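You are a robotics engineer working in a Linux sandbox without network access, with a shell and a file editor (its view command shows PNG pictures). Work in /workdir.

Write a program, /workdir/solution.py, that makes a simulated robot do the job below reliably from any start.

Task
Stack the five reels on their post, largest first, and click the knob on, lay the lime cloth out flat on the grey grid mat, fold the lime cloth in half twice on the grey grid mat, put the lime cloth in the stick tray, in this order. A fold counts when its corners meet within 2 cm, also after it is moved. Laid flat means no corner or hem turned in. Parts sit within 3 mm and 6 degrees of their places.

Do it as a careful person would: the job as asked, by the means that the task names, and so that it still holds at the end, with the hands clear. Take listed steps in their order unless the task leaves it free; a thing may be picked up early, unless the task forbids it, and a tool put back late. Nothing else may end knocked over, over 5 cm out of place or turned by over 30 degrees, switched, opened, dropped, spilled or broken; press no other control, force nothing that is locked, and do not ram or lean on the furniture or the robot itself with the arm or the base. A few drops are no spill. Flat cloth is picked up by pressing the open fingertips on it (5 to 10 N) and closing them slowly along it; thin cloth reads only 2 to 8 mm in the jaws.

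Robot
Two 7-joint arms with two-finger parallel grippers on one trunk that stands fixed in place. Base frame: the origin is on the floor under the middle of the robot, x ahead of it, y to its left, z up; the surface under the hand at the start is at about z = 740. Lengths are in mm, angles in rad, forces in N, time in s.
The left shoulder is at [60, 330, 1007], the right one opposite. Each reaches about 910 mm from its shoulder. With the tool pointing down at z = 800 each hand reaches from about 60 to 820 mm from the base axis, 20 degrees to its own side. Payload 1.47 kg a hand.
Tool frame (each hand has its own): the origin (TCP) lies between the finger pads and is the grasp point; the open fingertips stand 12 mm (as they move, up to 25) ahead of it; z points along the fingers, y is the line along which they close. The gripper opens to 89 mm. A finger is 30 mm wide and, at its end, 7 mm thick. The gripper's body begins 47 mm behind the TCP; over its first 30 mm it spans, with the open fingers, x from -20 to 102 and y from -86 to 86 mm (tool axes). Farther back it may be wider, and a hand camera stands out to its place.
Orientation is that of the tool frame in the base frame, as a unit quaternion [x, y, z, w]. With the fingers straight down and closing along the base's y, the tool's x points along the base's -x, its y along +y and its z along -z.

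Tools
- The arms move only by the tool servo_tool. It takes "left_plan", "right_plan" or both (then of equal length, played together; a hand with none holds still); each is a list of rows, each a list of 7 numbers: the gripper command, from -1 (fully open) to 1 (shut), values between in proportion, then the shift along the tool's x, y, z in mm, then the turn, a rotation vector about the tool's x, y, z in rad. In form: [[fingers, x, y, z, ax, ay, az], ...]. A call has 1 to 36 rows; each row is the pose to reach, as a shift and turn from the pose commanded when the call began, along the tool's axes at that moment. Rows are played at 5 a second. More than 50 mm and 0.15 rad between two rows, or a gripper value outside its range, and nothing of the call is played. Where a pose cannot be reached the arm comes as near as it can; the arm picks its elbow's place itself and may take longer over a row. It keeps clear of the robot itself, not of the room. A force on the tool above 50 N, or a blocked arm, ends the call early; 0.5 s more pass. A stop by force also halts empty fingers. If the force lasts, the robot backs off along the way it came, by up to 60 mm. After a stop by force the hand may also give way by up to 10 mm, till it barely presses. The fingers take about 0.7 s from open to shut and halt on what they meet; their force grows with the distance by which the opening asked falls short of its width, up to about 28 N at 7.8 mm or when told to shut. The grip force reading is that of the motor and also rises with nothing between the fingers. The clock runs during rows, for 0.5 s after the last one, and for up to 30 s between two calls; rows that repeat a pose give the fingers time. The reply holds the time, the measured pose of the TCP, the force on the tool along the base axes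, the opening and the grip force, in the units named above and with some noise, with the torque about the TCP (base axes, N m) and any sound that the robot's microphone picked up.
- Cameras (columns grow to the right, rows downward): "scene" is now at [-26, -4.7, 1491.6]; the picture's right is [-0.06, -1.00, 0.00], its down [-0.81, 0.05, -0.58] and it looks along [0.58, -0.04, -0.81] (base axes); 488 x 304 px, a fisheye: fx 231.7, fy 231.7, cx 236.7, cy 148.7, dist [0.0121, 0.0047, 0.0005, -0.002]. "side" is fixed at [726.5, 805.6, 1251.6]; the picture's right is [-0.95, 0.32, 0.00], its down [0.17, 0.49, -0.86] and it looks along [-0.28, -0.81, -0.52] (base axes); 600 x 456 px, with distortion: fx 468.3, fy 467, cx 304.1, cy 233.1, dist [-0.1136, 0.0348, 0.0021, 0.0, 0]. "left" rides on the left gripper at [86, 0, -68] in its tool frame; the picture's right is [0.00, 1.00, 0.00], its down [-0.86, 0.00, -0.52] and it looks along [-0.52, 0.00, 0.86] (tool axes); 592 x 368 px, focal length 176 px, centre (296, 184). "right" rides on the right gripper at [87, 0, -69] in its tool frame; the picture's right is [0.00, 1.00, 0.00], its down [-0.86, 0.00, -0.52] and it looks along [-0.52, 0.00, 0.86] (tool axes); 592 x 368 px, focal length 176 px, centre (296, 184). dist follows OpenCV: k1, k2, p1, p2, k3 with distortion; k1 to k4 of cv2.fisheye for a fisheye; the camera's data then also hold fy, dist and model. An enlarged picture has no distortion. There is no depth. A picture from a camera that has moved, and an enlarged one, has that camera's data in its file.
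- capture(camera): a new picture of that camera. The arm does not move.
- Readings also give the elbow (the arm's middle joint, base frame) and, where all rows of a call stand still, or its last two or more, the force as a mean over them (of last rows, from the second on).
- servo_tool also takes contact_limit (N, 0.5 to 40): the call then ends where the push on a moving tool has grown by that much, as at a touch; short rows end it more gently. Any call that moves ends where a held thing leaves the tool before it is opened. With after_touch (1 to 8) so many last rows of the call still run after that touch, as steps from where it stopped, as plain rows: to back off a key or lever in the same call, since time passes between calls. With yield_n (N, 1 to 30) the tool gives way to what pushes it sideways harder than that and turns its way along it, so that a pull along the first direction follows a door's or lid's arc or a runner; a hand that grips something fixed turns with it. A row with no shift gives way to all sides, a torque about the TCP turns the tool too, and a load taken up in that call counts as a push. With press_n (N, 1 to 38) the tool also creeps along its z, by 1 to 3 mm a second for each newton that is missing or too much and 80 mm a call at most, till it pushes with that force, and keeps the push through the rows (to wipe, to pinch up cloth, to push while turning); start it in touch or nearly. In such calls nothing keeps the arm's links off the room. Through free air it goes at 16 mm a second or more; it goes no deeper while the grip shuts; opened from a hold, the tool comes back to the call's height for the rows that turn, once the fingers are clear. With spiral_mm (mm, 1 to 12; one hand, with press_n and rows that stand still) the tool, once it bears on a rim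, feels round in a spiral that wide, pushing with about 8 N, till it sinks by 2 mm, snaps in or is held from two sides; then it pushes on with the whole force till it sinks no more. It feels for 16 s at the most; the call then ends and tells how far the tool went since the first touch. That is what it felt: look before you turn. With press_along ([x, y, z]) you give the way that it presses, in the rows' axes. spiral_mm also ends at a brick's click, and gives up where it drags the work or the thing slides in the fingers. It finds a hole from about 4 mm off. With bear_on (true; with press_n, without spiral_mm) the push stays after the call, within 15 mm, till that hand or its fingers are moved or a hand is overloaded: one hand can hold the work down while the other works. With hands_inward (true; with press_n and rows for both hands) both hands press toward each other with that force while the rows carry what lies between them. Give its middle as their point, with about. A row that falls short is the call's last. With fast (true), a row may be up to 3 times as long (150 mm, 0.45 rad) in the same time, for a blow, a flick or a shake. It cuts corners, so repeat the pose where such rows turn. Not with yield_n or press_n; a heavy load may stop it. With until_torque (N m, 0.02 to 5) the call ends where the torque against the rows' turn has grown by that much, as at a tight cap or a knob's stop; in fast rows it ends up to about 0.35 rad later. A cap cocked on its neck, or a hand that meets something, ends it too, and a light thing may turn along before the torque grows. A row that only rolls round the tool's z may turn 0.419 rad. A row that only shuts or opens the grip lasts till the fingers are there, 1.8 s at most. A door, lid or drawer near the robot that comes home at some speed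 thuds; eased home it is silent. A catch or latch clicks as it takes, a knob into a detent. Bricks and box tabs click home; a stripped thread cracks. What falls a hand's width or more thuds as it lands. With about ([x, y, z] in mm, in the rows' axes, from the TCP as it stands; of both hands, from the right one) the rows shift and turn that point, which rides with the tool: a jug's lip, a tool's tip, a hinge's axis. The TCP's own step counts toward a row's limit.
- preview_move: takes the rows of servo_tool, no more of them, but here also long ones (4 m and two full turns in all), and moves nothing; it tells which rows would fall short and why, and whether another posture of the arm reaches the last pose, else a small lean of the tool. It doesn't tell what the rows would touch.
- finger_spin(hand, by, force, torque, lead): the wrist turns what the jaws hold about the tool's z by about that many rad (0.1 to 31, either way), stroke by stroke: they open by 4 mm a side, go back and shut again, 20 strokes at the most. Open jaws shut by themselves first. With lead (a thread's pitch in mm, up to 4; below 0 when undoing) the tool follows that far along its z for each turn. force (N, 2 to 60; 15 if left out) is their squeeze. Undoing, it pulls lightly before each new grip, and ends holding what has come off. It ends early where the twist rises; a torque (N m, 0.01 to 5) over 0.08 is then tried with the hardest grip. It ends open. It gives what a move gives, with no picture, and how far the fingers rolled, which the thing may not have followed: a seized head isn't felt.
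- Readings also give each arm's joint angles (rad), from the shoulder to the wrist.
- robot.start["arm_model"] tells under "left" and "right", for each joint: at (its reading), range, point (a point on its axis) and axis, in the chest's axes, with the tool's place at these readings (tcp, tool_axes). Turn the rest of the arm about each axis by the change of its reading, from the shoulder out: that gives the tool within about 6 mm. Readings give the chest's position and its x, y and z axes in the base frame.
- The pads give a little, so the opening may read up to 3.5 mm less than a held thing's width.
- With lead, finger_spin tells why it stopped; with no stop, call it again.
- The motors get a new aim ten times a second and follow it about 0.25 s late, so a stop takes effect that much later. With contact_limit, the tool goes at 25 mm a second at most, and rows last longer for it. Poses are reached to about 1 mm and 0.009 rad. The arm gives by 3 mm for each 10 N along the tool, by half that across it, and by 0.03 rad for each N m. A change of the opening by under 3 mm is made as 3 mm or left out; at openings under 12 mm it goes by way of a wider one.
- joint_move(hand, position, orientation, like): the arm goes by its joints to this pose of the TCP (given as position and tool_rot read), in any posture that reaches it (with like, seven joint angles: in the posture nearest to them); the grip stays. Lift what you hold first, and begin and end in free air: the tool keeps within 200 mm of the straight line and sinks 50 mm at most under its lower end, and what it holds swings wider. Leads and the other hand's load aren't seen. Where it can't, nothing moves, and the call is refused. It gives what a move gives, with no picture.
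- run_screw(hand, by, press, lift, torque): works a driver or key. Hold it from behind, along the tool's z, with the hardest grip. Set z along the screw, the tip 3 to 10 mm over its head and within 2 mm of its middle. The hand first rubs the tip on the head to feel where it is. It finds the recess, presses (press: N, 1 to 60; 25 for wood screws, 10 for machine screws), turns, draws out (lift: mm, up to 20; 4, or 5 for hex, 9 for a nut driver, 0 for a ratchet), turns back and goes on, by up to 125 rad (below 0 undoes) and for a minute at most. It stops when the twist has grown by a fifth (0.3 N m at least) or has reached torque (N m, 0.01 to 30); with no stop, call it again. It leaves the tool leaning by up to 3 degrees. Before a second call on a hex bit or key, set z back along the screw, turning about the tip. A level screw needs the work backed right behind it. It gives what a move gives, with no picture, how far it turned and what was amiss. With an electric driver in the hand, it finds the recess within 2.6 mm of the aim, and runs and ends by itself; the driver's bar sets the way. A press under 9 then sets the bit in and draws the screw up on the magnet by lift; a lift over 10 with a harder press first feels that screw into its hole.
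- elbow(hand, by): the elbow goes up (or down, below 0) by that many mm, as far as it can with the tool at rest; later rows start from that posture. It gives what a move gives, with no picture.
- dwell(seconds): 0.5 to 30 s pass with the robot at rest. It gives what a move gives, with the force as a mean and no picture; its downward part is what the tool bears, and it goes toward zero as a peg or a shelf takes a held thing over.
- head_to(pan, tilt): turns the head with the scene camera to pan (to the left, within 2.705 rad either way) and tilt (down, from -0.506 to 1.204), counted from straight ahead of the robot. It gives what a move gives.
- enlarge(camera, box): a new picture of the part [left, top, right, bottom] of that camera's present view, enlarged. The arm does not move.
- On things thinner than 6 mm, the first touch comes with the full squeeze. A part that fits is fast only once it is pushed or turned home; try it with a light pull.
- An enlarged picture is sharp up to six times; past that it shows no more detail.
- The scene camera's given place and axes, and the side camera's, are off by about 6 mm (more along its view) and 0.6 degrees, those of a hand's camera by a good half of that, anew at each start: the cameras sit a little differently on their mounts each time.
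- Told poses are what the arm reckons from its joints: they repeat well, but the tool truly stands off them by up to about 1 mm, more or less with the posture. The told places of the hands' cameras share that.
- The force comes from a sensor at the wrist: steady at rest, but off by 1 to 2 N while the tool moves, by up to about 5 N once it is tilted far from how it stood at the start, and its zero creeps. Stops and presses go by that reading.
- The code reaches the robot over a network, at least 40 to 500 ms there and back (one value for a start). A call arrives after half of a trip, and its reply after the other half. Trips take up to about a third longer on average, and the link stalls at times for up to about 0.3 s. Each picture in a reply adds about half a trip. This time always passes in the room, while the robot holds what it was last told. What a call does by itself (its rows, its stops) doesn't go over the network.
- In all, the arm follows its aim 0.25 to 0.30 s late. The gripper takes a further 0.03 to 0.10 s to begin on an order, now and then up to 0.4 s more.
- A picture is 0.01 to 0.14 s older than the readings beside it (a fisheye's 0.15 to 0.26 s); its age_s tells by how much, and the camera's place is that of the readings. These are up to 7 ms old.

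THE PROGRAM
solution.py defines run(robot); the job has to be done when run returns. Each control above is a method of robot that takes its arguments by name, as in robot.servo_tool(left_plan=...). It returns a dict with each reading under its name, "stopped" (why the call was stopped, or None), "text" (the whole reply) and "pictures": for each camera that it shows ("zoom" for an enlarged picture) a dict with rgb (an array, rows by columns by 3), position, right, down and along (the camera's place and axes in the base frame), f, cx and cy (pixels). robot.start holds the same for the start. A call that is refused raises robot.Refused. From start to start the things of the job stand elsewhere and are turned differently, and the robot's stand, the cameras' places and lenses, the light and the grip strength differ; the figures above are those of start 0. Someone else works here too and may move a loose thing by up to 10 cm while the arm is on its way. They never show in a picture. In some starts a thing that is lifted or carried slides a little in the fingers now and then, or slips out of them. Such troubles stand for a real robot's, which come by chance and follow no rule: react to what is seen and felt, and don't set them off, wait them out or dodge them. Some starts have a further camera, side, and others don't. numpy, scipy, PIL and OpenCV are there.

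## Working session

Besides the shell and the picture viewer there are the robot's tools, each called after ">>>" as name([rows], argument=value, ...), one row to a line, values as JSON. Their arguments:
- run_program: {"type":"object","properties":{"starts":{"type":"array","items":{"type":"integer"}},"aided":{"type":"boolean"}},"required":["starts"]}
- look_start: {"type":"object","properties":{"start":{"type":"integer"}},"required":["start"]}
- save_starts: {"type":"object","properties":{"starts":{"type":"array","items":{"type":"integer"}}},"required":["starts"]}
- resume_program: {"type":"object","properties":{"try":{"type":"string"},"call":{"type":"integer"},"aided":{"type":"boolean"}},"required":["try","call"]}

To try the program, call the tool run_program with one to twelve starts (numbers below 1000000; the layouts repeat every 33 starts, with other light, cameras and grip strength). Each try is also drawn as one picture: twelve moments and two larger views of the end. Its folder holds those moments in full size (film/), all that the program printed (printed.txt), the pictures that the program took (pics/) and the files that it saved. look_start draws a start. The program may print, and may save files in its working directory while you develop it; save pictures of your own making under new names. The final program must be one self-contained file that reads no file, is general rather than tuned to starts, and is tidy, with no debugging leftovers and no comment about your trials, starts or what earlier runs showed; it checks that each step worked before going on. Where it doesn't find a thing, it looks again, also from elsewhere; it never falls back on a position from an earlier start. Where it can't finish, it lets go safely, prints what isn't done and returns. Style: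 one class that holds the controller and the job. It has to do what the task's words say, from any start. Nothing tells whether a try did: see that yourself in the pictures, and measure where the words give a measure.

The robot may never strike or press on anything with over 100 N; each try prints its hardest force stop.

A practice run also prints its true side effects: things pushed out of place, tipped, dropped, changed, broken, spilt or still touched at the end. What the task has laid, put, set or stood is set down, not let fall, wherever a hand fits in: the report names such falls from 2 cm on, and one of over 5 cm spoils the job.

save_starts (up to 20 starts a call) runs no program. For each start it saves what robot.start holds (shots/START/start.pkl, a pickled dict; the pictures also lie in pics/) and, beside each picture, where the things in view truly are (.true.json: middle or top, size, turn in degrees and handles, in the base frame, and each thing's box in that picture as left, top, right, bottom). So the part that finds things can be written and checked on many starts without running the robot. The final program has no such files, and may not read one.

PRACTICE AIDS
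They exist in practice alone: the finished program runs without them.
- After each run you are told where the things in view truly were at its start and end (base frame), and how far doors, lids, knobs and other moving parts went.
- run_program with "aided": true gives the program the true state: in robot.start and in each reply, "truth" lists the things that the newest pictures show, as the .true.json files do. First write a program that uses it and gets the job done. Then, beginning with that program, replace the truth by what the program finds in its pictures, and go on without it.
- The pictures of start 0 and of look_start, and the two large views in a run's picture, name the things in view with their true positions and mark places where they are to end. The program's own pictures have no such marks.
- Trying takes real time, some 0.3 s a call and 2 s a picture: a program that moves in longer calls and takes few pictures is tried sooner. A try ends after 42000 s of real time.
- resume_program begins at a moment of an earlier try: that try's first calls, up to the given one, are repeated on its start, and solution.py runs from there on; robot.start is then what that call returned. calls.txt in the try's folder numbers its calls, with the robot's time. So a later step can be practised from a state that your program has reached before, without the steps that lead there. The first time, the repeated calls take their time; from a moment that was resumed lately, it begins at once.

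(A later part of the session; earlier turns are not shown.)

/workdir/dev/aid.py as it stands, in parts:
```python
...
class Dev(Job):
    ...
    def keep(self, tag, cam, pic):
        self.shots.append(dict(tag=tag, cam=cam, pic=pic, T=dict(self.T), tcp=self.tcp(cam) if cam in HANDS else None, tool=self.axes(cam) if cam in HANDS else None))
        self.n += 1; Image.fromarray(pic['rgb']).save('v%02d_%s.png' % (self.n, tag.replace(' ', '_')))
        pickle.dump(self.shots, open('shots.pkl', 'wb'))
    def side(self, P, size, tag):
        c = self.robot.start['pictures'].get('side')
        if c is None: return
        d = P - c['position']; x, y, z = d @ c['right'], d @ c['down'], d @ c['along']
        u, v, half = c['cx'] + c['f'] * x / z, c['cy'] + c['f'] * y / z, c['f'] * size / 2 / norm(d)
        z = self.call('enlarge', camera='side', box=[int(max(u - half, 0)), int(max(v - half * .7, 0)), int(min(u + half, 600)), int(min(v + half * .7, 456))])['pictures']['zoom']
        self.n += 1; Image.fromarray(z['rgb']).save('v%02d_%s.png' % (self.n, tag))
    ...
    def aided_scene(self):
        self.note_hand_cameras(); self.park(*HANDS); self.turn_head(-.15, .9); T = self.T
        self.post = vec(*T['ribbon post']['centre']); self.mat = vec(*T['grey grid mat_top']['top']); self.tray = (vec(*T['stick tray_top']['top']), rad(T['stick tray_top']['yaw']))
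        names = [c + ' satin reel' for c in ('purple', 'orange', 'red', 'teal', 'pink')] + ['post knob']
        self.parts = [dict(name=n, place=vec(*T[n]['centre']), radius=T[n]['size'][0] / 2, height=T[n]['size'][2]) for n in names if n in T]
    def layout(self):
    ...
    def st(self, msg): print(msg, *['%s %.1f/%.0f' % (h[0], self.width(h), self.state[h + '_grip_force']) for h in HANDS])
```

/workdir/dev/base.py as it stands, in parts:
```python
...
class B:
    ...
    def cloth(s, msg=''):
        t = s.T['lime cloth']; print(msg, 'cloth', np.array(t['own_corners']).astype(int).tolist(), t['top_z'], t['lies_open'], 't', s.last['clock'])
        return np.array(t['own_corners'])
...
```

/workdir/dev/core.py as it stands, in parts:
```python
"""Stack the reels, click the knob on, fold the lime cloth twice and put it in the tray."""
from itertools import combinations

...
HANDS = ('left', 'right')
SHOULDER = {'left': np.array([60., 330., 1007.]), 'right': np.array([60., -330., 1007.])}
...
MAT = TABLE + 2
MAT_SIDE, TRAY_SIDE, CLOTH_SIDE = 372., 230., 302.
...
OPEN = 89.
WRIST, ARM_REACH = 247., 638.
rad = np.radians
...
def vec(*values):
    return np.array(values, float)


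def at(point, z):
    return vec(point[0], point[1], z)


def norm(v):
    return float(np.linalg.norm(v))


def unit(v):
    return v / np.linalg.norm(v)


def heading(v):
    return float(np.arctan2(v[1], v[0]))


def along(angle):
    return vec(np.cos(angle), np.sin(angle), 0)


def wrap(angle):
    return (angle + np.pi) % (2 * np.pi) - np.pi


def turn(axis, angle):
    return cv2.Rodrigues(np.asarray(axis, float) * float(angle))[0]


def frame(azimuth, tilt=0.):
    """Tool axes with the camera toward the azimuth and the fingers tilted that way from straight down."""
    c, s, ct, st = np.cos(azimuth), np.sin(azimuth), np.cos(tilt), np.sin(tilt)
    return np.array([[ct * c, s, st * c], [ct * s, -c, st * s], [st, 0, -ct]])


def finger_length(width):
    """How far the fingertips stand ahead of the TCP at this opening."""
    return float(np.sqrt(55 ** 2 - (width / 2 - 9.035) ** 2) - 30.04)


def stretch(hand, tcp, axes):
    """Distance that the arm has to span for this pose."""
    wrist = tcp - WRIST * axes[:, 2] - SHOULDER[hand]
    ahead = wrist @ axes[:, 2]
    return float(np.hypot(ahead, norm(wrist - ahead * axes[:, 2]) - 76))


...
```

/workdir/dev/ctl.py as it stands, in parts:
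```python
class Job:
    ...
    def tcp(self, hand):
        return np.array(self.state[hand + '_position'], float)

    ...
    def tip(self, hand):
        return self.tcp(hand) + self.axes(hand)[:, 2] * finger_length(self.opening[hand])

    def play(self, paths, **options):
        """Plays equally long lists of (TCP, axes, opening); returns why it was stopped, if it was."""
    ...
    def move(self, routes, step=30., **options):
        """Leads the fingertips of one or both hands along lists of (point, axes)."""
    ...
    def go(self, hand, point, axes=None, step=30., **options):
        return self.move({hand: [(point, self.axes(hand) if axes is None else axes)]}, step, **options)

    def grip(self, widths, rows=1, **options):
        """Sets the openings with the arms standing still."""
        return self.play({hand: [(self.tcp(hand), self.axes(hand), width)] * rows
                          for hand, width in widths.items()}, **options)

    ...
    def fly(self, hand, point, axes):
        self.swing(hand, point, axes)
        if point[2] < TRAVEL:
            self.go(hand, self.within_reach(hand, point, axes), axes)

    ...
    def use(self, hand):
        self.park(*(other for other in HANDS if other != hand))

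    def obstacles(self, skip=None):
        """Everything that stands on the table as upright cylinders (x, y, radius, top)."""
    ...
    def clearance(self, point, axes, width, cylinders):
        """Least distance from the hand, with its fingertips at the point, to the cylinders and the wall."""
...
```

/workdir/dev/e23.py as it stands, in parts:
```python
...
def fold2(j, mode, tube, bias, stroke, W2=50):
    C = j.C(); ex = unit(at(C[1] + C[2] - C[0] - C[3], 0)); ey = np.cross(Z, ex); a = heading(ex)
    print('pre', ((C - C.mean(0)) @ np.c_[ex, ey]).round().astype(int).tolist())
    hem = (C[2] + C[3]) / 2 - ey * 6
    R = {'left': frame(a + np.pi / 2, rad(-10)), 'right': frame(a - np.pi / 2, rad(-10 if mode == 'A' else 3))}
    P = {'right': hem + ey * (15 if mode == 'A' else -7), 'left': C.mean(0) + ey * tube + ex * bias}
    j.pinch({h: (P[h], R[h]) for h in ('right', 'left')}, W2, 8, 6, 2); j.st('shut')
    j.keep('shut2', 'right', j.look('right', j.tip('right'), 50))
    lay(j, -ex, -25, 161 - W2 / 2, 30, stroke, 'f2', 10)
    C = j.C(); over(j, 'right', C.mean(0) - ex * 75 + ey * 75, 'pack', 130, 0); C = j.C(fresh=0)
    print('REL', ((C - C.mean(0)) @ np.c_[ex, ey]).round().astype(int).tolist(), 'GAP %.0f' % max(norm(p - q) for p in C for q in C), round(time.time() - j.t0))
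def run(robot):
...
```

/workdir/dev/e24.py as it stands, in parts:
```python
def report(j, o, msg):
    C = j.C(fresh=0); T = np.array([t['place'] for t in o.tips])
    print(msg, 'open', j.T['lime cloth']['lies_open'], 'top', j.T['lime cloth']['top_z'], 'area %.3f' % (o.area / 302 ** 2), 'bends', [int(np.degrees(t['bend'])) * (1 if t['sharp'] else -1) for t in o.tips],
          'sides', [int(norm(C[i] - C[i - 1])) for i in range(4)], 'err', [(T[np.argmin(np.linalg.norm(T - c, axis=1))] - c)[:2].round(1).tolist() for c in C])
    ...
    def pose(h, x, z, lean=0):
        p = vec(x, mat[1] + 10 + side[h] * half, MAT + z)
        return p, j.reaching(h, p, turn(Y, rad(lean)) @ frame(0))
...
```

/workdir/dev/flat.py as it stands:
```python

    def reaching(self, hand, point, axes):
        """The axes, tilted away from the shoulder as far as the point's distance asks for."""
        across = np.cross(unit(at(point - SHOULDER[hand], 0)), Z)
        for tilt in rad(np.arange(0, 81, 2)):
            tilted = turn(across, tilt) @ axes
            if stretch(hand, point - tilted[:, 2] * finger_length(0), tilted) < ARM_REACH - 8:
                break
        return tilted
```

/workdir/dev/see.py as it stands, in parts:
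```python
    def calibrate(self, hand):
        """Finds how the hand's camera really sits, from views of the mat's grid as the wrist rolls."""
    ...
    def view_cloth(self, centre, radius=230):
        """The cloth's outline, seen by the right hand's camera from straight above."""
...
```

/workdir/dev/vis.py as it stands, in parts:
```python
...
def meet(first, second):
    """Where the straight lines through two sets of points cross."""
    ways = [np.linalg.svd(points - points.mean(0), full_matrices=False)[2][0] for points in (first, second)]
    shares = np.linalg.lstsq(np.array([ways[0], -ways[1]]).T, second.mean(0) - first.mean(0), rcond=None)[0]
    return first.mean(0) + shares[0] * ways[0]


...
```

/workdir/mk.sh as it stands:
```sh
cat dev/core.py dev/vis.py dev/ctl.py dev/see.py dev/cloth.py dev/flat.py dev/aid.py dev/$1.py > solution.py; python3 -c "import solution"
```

View /workdir/pics/m.png

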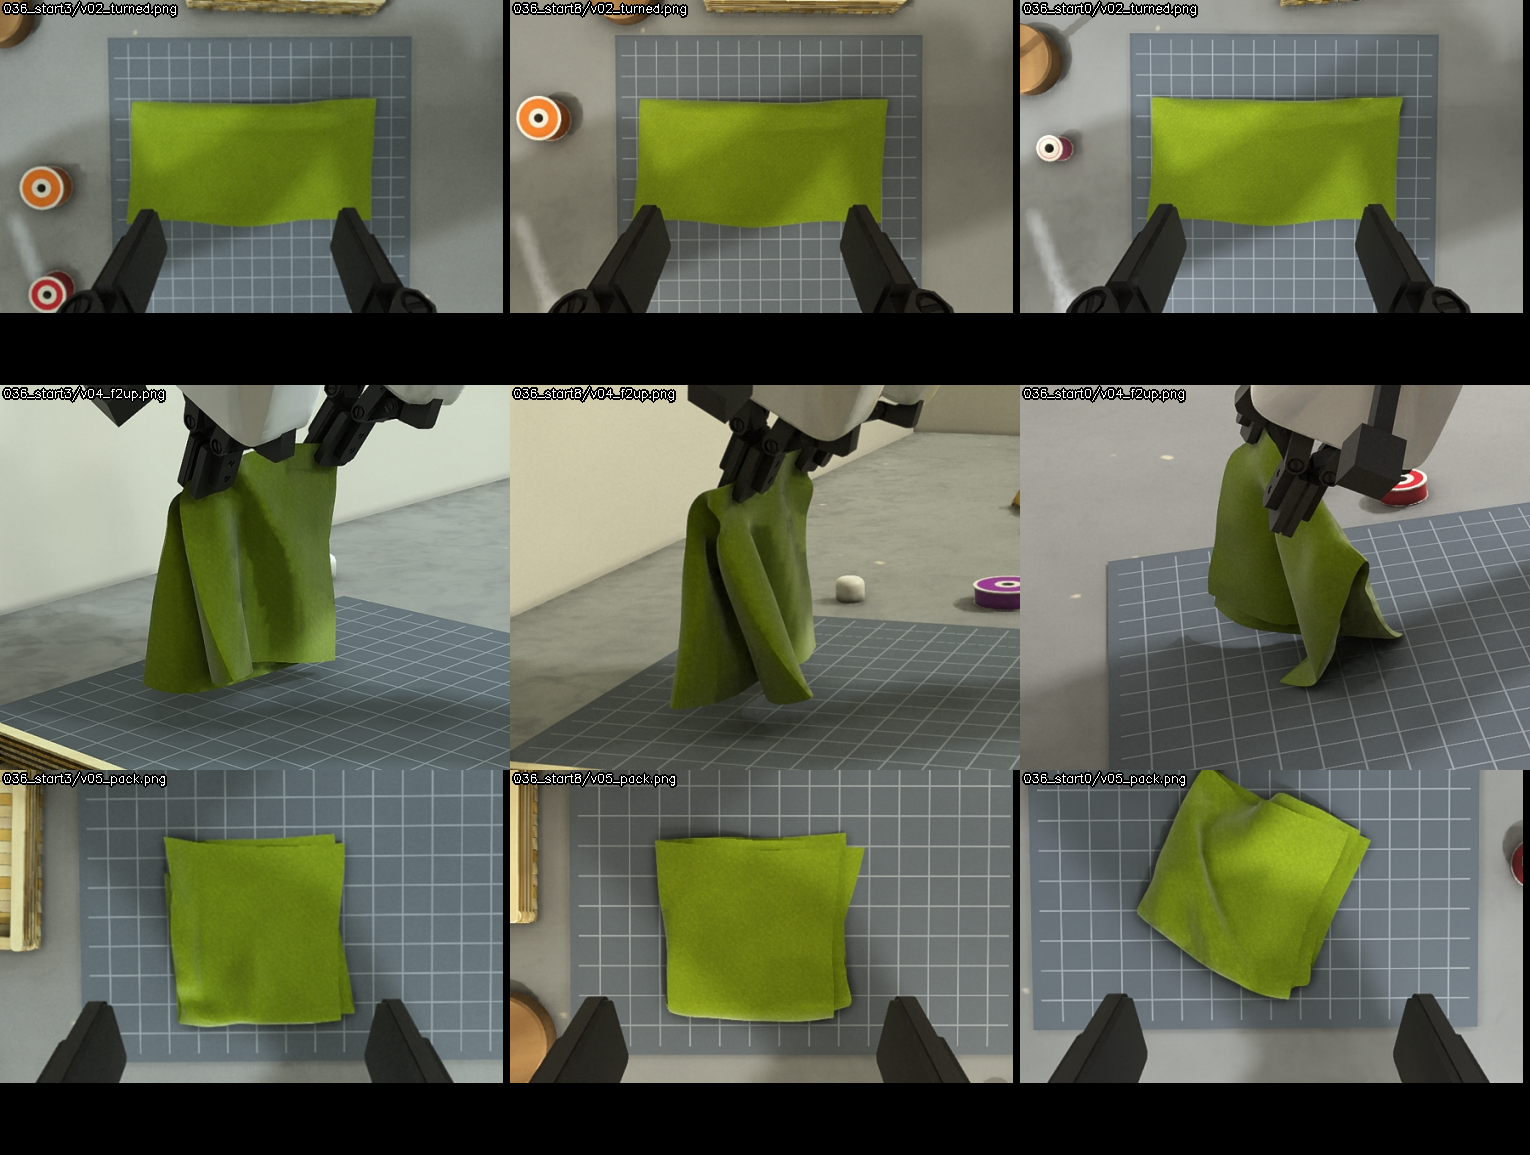

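```bash
cd /workdir
cat > dev/cloth.py <<'EOF'

    # ---- cloth

    def margin(self, hand, point, axes, width=0.):
        """How much farther the arm could stretch with its fingertips at the point."""
        return ARM_REACH - stretch(hand, point - axes[:, 2] * finger_length(width), axes)

    def lower(self, holds, width, layers):
        """Brings the fingertips of each hand to just above the cloth at its (point, axes)."""
        if len(holds) == 1:
            self.use(*holds)
        for hand, (point, axes) in holds.items():
            self.fly(hand, at(point, MAT + 45), axes)
        self.grip(dict.fromkeys(holds, width))
        self.move({hand: [(at(point, MAT + 3 + 2 * layers + 15 * abs(axes[2, 0])), axes)]
                   for hand, (point, axes) in holds.items()})

    def drag(self, holds, pivot, stops, layers, force=3):
        """Presses the open fingertips on the cloth and leads its pivot through the stops (point, turn so far)."""
        self.lower(holds, OPEN, layers)
        self.grip(dict.fromkeys(holds, OPEN), 4, press_n=force)
        place, angle = pivot, 0
        for goal, turned in stops:
            shares = np.linspace(0, 1, 2 + int(abs(turned - angle) / .1))[1:]
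            poses = [(place + share * (goal - place), turn(Z, angle + share * (turned - angle))) for share in shares]
            self.move({hand: [(at(centre + spin @ (point - pivot), self.tip(hand)[2]), spin @ axes) for centre, spin in poses]
                       for hand, (point, axes) in holds.items()}, 12, press_n=force)
            place, angle = goal, turned
        self.move({hand: [(self.tip(hand) + 45 * Z, self.axes(hand))] for hand in holds})

    def slide(self, start, stops, layers):
        """Drags the cloth with the one hand that reaches all stops best."""
        hand = min(HANDS, key=lambda h: max(norm(point - SHOULDER[h]) for point, _ in [(start, 0), *stops]))
        turns = [angle for _, angle in stops] + [0]
        azimuth = heading(start - SHOULDER[hand]) - (max(turns) + min(turns)) / 2
        self.drag({hand: (start, frame(azimuth))}, start, stops, layers, 4)

    def shift(self, centre, goal, angle):
        """Moves and turns the open cloth with both hands far apart, so that it stays smooth."""
        cylinders, options = self.obstacles(), []
        for left, right in product(rad(np.arange(60, 181, 15)), rad(np.arange(-150, -29, 15))):
            points = {'left': centre + 105 * along(left), 'right': centre + 105 * along(right)}
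            across = points['left'] - points['right']
            holds = {hand: (points[hand], frame(heading(sign * across))) for hand, sign in zip(HANDS, (1, -1))}
            poses = [(hand, at(place + spin @ (point - centre), MAT), spin @ axes) for hand, (point, axes) in holds.items()
                     for place, spin in ((centre, np.eye(3)), (goal, turn(Z, angle)))]
            room = min(min(self.margin(*pose, OPEN), self.clearance(*pose[1:], OPEN, cylinders) - 5) for pose in poses)
            if norm(across) > 130:
                options.append((10 * min(room, 5) + norm(across) + 10 * unit(across)[1], holds))
        self.drag(max(options, key=lambda option: option[0])[1], centre, [(goal, angle)], 1)

    def pinch(self, holds, width, force, steps, layers, shut=None):
        """Gathers a ridge of cloth with each hand at its (point, axes)."""
        self.lower(holds, width, layers)
        self.grip(dict.fromkeys(holds, width), 4, press_n=force)
        shut = shut or {}
        self.play({hand: [(self.tcp(hand), self.axes(hand), opening)
                          for opening in [*np.linspace(width, max(14, shut.get(hand, 0)), steps + 1)[1:], *[shut.get(hand, 0)] * 2]]
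                   for hand in holds}, press_n=force)

    @staticmethod
    def sweep(holds, way, ends, drop, lean, low, aside=0.):
        """Poses that lift a fold till both halves hang, and lay it along the way with the loose ends that far on."""
        across = np.cross(Z, way)
        steps = [(0, 60, 0, 0), (0, drop - 10, lean / 2, 0), (0, drop + 25, lean, 0), (ends - 55, drop + 22, lean, -1),
                 (ends - 35, drop + 8, lean, -1), (ends + 25, drop - 15, lean, -.7), (ends + 65, drop - 50, lean, -.5),
                 (ends + drop - 15, 28, lean, -.1), (ends + drop + 15, low, lean, 0)]
        return {hand: [(at(point + run * way + share * aside * across, MAT + height), turn(across, rad(tilt)) @ axes)
                       for run, height, tilt, share in steps] for hand, (point, axes) in holds.items()}

    def lay(self, routes, way, strokes):
        self.move({hand: route[:4] for hand, route in routes.items()}, 12)
        self.note('up')
        self.move({hand: route[4:] for hand, route in routes.items()}, 12)
        self.grip(dict.fromkeys(routes, 18))
        ends = {hand: (self.tip(hand) + way * strokes[hand], self.axes(hand)) for hand in routes}
        self.move({hand: [(point, axes), (point - 50 * axes[:, 2], axes)] for hand, (point, axes) in ends.items()}, 15)

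    def least_margin(self, routes):
        return min(self.margin(hand, *pose) for hand, route in routes.items() for pose in route)

    def fold_first(self, outline):
        """Pinches the middles of the side hems, lifts, and lays the cloth down away from the robot."""
        near_left, near_right, far_right, far_left = outline.corners(X)
        ahead = unit(far_left + far_right - near_left - near_right)
        left, azimuth = np.cross(Z, ahead), heading(ahead) - np.pi / 2
        points = {'left': outline.rim((near_left + far_left) / 2 + P['b1l'] * ahead, left) - 23 * left,
                  'right': outline.rim((near_right + far_right) / 2 + P['b1r'] * ahead, -left) + 26 * left}
        for pitch in rad(np.arange(0, 40, 2)):
            holds = {'right': (points['right'], frame(azimuth)), 'left': (points['left'], frame(azimuth, pitch))}
            routes = self.sweep(holds, ahead, self.mat[0] - 140 - outline.centre[0], 136, 15, 8)
            if self.least_margin({'left': routes['left']}) > 4:
                break
        self.pinch(holds, 40, 7, 4, 1, P['shut1'])
        self.lay(routes, ahead, dict.fromkeys(HANDS, 0))
        return (routes['left'][-1][0] + routes['right'][-1][0]) / 2 - 80 * ahead, ahead

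    def second_holds(self, hem, inward):
        azimuth, lengthwise = heading(inward), np.cross(inward, Z)
        return {'right': (hem + P['tube'] * inward - P['b2t'] * lengthwise, frame(azimuth, rad(-P['pt']))),
                'left': (hem + P['hem'] * inward + P['b2h'] * lengthwise, frame(azimuth + np.pi, rad(-P['ph'])))}

    def turn_strip(self, outline, ahead):
        """Turns the strip so that its hems face the left hand, at a place where both arms can fold it."""
        corners = outline.corners(ahead)
        ahead = np.cross(unit(corners[0] + corners[3] - corners[1] - corners[2]), Z)
        options, cylinders = [], self.obstacles()
        for azimuth, aside, back in product(rad([-90, -80, -70, -60]), range(-60, 100, 15), (0, 15, 30)):
            inward, centre = along(azimuth), self.mat + vec(-back, aside, 0)
            way = np.cross(inward, Z)
            holds = self.second_holds(centre - 80 * inward, inward)
            routes = self.sweep(holds, way, -25, 136, P['lean'], 10)
            strip = np.array([centre + 152 * a * way + 78 * b * inward for a in (-1, 1) for b in (-1, 1)])
            room = min(self.least_margin(routes), *(self.margin(hand, *pose, 50) for hand, pose in holds.items()),
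                       *(self.clearance(*route[-1], 18, cylinders) - 8 for route in routes.values()),
                       MAT_SIDE / 2 - np.abs(strip - self.mat).max() + 5)
            options.append((10 * min(room, 8) - 30 * azimuth - .1 * abs(aside), centre, inward))
        _, centre, inward = max(options, key=lambda option: option[0])
        angle = wrap(heading(inward) - heading(ahead))
        self.slide(corners.mean(0), [(self.mat, 0), (self.mat, angle), (centre, angle)], 2)
        return centre, inward

    def fold_second(self, outline, inward):
        """Pinches both layers across the strip's middle, lifts, and lays the pack down toward the robot."""
        corners = outline.corners(inward)
        way = unit(corners[1] + corners[2] - corners[0] - corners[3])
        inward = np.cross(Z, way)
        holds = self.second_holds(outline.rim(corners[:2].mean(0), -inward), inward)
        routes = self.sweep(holds, way, -25, 161 - P['w2'] / 2, P['lean'], P['low'], P['aside'])
        self.pinch(holds, P['w2'], 8, 6, 2, P['shut2'])
        self.lay(routes, way, P['stroke'])
        return corners.mean(0) + 60 * way, way

    def turn_pack(self, outline, way):
        """Brings the pack before the tray, with its last fold toward it."""
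        corners = outline.corners(way)
        tray, yaw = self.tray
        entry = along(yaw + np.pi / 2)
        way = np.cross(unit(corners[3] - corners[2]), Z)
        angle = wrap(heading(entry) - heading(way))
        goal = at(tray, MAT) - (TRAY_SIDE / 2 + 125) * entry
        goal[0] = min(goal[0], 690)
        self.slide(corners.mean(0), [(goal - 20 * entry, angle), (goal, angle)], 4)
        return goal, entry

    def to_tray(self, outline, way):
        """Pinches the middle of the fold and draws the pack over the rim into the tray."""
        hand, (tray, yaw) = 'left', self.tray
        corners, entry = outline.corners(way), along(yaw + np.pi / 2)
        way = np.cross(unit(corners[3] - corners[2]), Z)
        edge = outline.rim(corners[2:].mean(0), way)
        axes = frame(heading(way) - np.pi / 2, rad(4))
        self.lower({hand: (edge + (P['t_out'] - P['t_in']) / 2 * way, axes)}, P['t_in'] + P['t_out'], 4)
        self.grip({hand: self.opening[hand]}, 4, press_n=7)
        start, width = self.tcp(hand), self.opening[hand]
        self.play({hand: [(start - P['t_still'] * (width - opening) / 2 * way, axes, opening)
                          for opening in (*np.linspace(width, 14, 6)[1:], 0, 0)]}, press_n=7)
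        self.note('tray shut')
        start, across = self.tip(hand), np.cross(Z, entry)
        axes = frame(yaw, rad(8))
        route = [(start + 10 * entry, 38, 15), (start + 40 * entry, 80, 30), (tray - 60 * entry, 80, 30), (tray, 56, 30),
                 (tray + 40 * entry, 33, 30), (tray + 68 * entry, 18, 30)]
        self.move({hand: [(at(point, MAT + height), turn(across, rad(lean)) @ axes) for point, height, lean in route]}, 12)
        self.note('tray low')
        self.grip({hand: 24})
        self.go(hand, self.tip(hand) - 80 * self.axes(hand)[:, 2], step=25)
EOF
python3 - <<'EOF'
import re
s=open('dev/core.py').read().replace('from itertools import combinations','from itertools import combinations, product')
open('dev/core.py','w').write(s)
s=open('dev/vis.py').read()
s+='''
    def corners(self, ahead):
        """Near left, near right, far right and far left corner for someone who looks that way."""
        left, corners = np.cross(Z, ahead), []
        for outward in (left - ahead, -left - ahead, ahead - left, ahead + left):
            index = np.argmax(self.edge @ outward)
            place = meet(*(self.edge.take(index + way * np.arange(8, 34), 0, mode='wrap') for way in (-1, 1)))
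            corners.append(at(place if norm(place - self.edge[index]) < 9 else self.edge[index], MAT))
        return np.array(corners)

    def rim(self, point, outward):
        """Where the outline crosses the line that runs outward through the point."""
        offsets = self.edge - point
        crossing = (np.abs(offsets @ np.cross(Z, outward)) < 10) & ((self.edge - self.centre) @ outward > 0)
        return point + outward * np.median(offsets[crossing] @ outward)

'''
open('dev/vis.py','w').write(s)
EOF
cat > dev/e25.py <<'EOF'
P = dict(b1l=1.5, b1r=-1, shut1={}, tube=130, b2t=0, b2h=1, pt=10, ph=10, hem=15, lean=30, w2=50, low=10, aside=0, shut2={}, stroke=dict(left=20, right=20), t_in=36, t_out=8, t_still=0, tray=0)
def rel(j, way, tag, fresh=True):
    """x: longer, y: toward the tube; order: outer-left(0) outer-right(1) inner-right(2) inner-left(3)"""
    C = j.C(fresh=fresh); R = (C - C.mean(0)) @ np.c_[-way, np.cross(Z, way)]
    print(tag, R.round().astype(int).tolist(), 'GAP %.0f' % max(norm(p - q) for p in C for q in C), 'top', j.T['lime cloth']['top_z'] - 742, 'z', (C[:, 2] - MAT).round().astype(int).tolist())
def strip(j, tag):
    C = j.C(fresh=0); ey = unit(at(C[0] + C[3] - C[1] - C[2], 0)); ex = np.cross(ey, Z)
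    print(tag, 'top longer L %.0f R %.0f' % ((C[3] - C[0]) @ ex, (C[2] - C[1]) @ ex), 'lat %.0f %.0f' % ((C[0] - C[3]) @ ey, (C[1] - C[2]) @ ey), 'yaw %.0f' % np.degrees(heading(ex)))
def run(robot):
    j = Dev(robot); j.aided_scene(); j.parts = []; j.stacked = 5; mat = j.mat; n = j.layout(); P.update(PAR.get(n, {})); print(PAR.get(n))
    look = j.look; j.tag = 'look'; j.way = None
    def spy(cam, p, r):
        pic = look(cam, p, r); j.keep(j.tag, cam, pic); return pic
    def note(tag):
        if j.way is not None:
            j.st(tag); rel(j, j.way, tag); j.side(j.tip('left') - Z * 50, 350, tag.replace(' ', '_'))
    j.note = note
    j.calibrate('right'); j.look = spy
    o = j.view_cloth(j.C().mean(0), 240); C = o.corners(along(rad(12))); a = heading(C[2] + C[3] - C[0] - C[1])
    j.shift(C.mean(0), mat + vec(-12, 10, 0), rad(4 if mat[1] > -200 else 8) - a)
    o = j.view_cloth(mat); C = j.C(fresh=0); print('squared %.0f' % np.degrees(a), 'area %.3f' % (o.area / 302 ** 2), [int(norm(C[i] - C[i - 1])) for i in range(4)], j.T['lime cloth']['top_z'], (C.mean(0) - mat)[:2])
    c, ahead = j.fold_first(o); j.tag = 'strip'
    o = j.view_cloth(c, 190); strip(j, 'F1')
    c, inward = j.turn_strip(o, ahead)
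    o = j.view_cloth(c, 190); strip(j, 'turned')
    C = j.C(fresh=0); j.way = unit(at(C[1] + C[2] - C[0] - C[3], 0)); print('centre err %.1f' % ((o.corners(inward)[:2].mean(0) - C.mean(0)) @ j.way))
    c, way = j.fold_second(o, inward); j.tag = 'pack'
    o = j.view_cloth(c, 150); rel(j, way, 'F2', 0)
    if P['tray']:
        c, way = j.turn_pack(o, way); j.way = way
        o = j.view_cloth(c, 150); rel(j, way, 'turned', 0)
        j.to_tray(o, way); j.tag = 'tray'
        o = j.view_cloth(j.tray[0], 160); rel(j, way, 'TRAY', 0); print((o.centre - j.tray[0])[:2])
    print(round(time.time() - j.t0))
PAR = {3: dict(shut2={'right': 12}, tray=1), 8: dict(shut2={'right': 15}, b2t=-1, tray=1, t_still=1), 18: dict(b2t=4, stroke=dict(left=20, right=0), tray=1), 9: dict(b2t=-6, tray=1, t_still=1), 21: dict(shut2={'right': 9}, b2t=-1), 26: dict(b2t=4)}
EOF
sed -i 's/ dev\/flat.py//' mk.sh; sh mk.sh e25
```

```text
(no output)
```

```bash
cd /workdir && tail -5 solution.py && ls runs | tail -3
```

```text
        o = j.view_cloth(c, 150); rel(j, way, 'turned', 0)
        j.to_tray(o, way); j.tag = 'tray'
        o = j.view_cloth(j.tray[0], 160); rel(j, way, 'TRAY', 0); print((o.centre - j.tray[0])[:2])
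    print(round(time.time() - j.t0))
PAR = {3: dict(shut2={'right': 12}, tray=1), 8: dict(shut2={'right': 15}, b2t=-1, tray=1, t_still=1), 18: dict(b2t=4, stroke=dict(left=20, right=0), tray=1), 9: dict(b2t=-6, tray=1, t_still=1), 21: dict(shut2={'right': 9}, b2t=-1), 26: dict(b2t=4)}
038_start12
038_start18
038_start3
```

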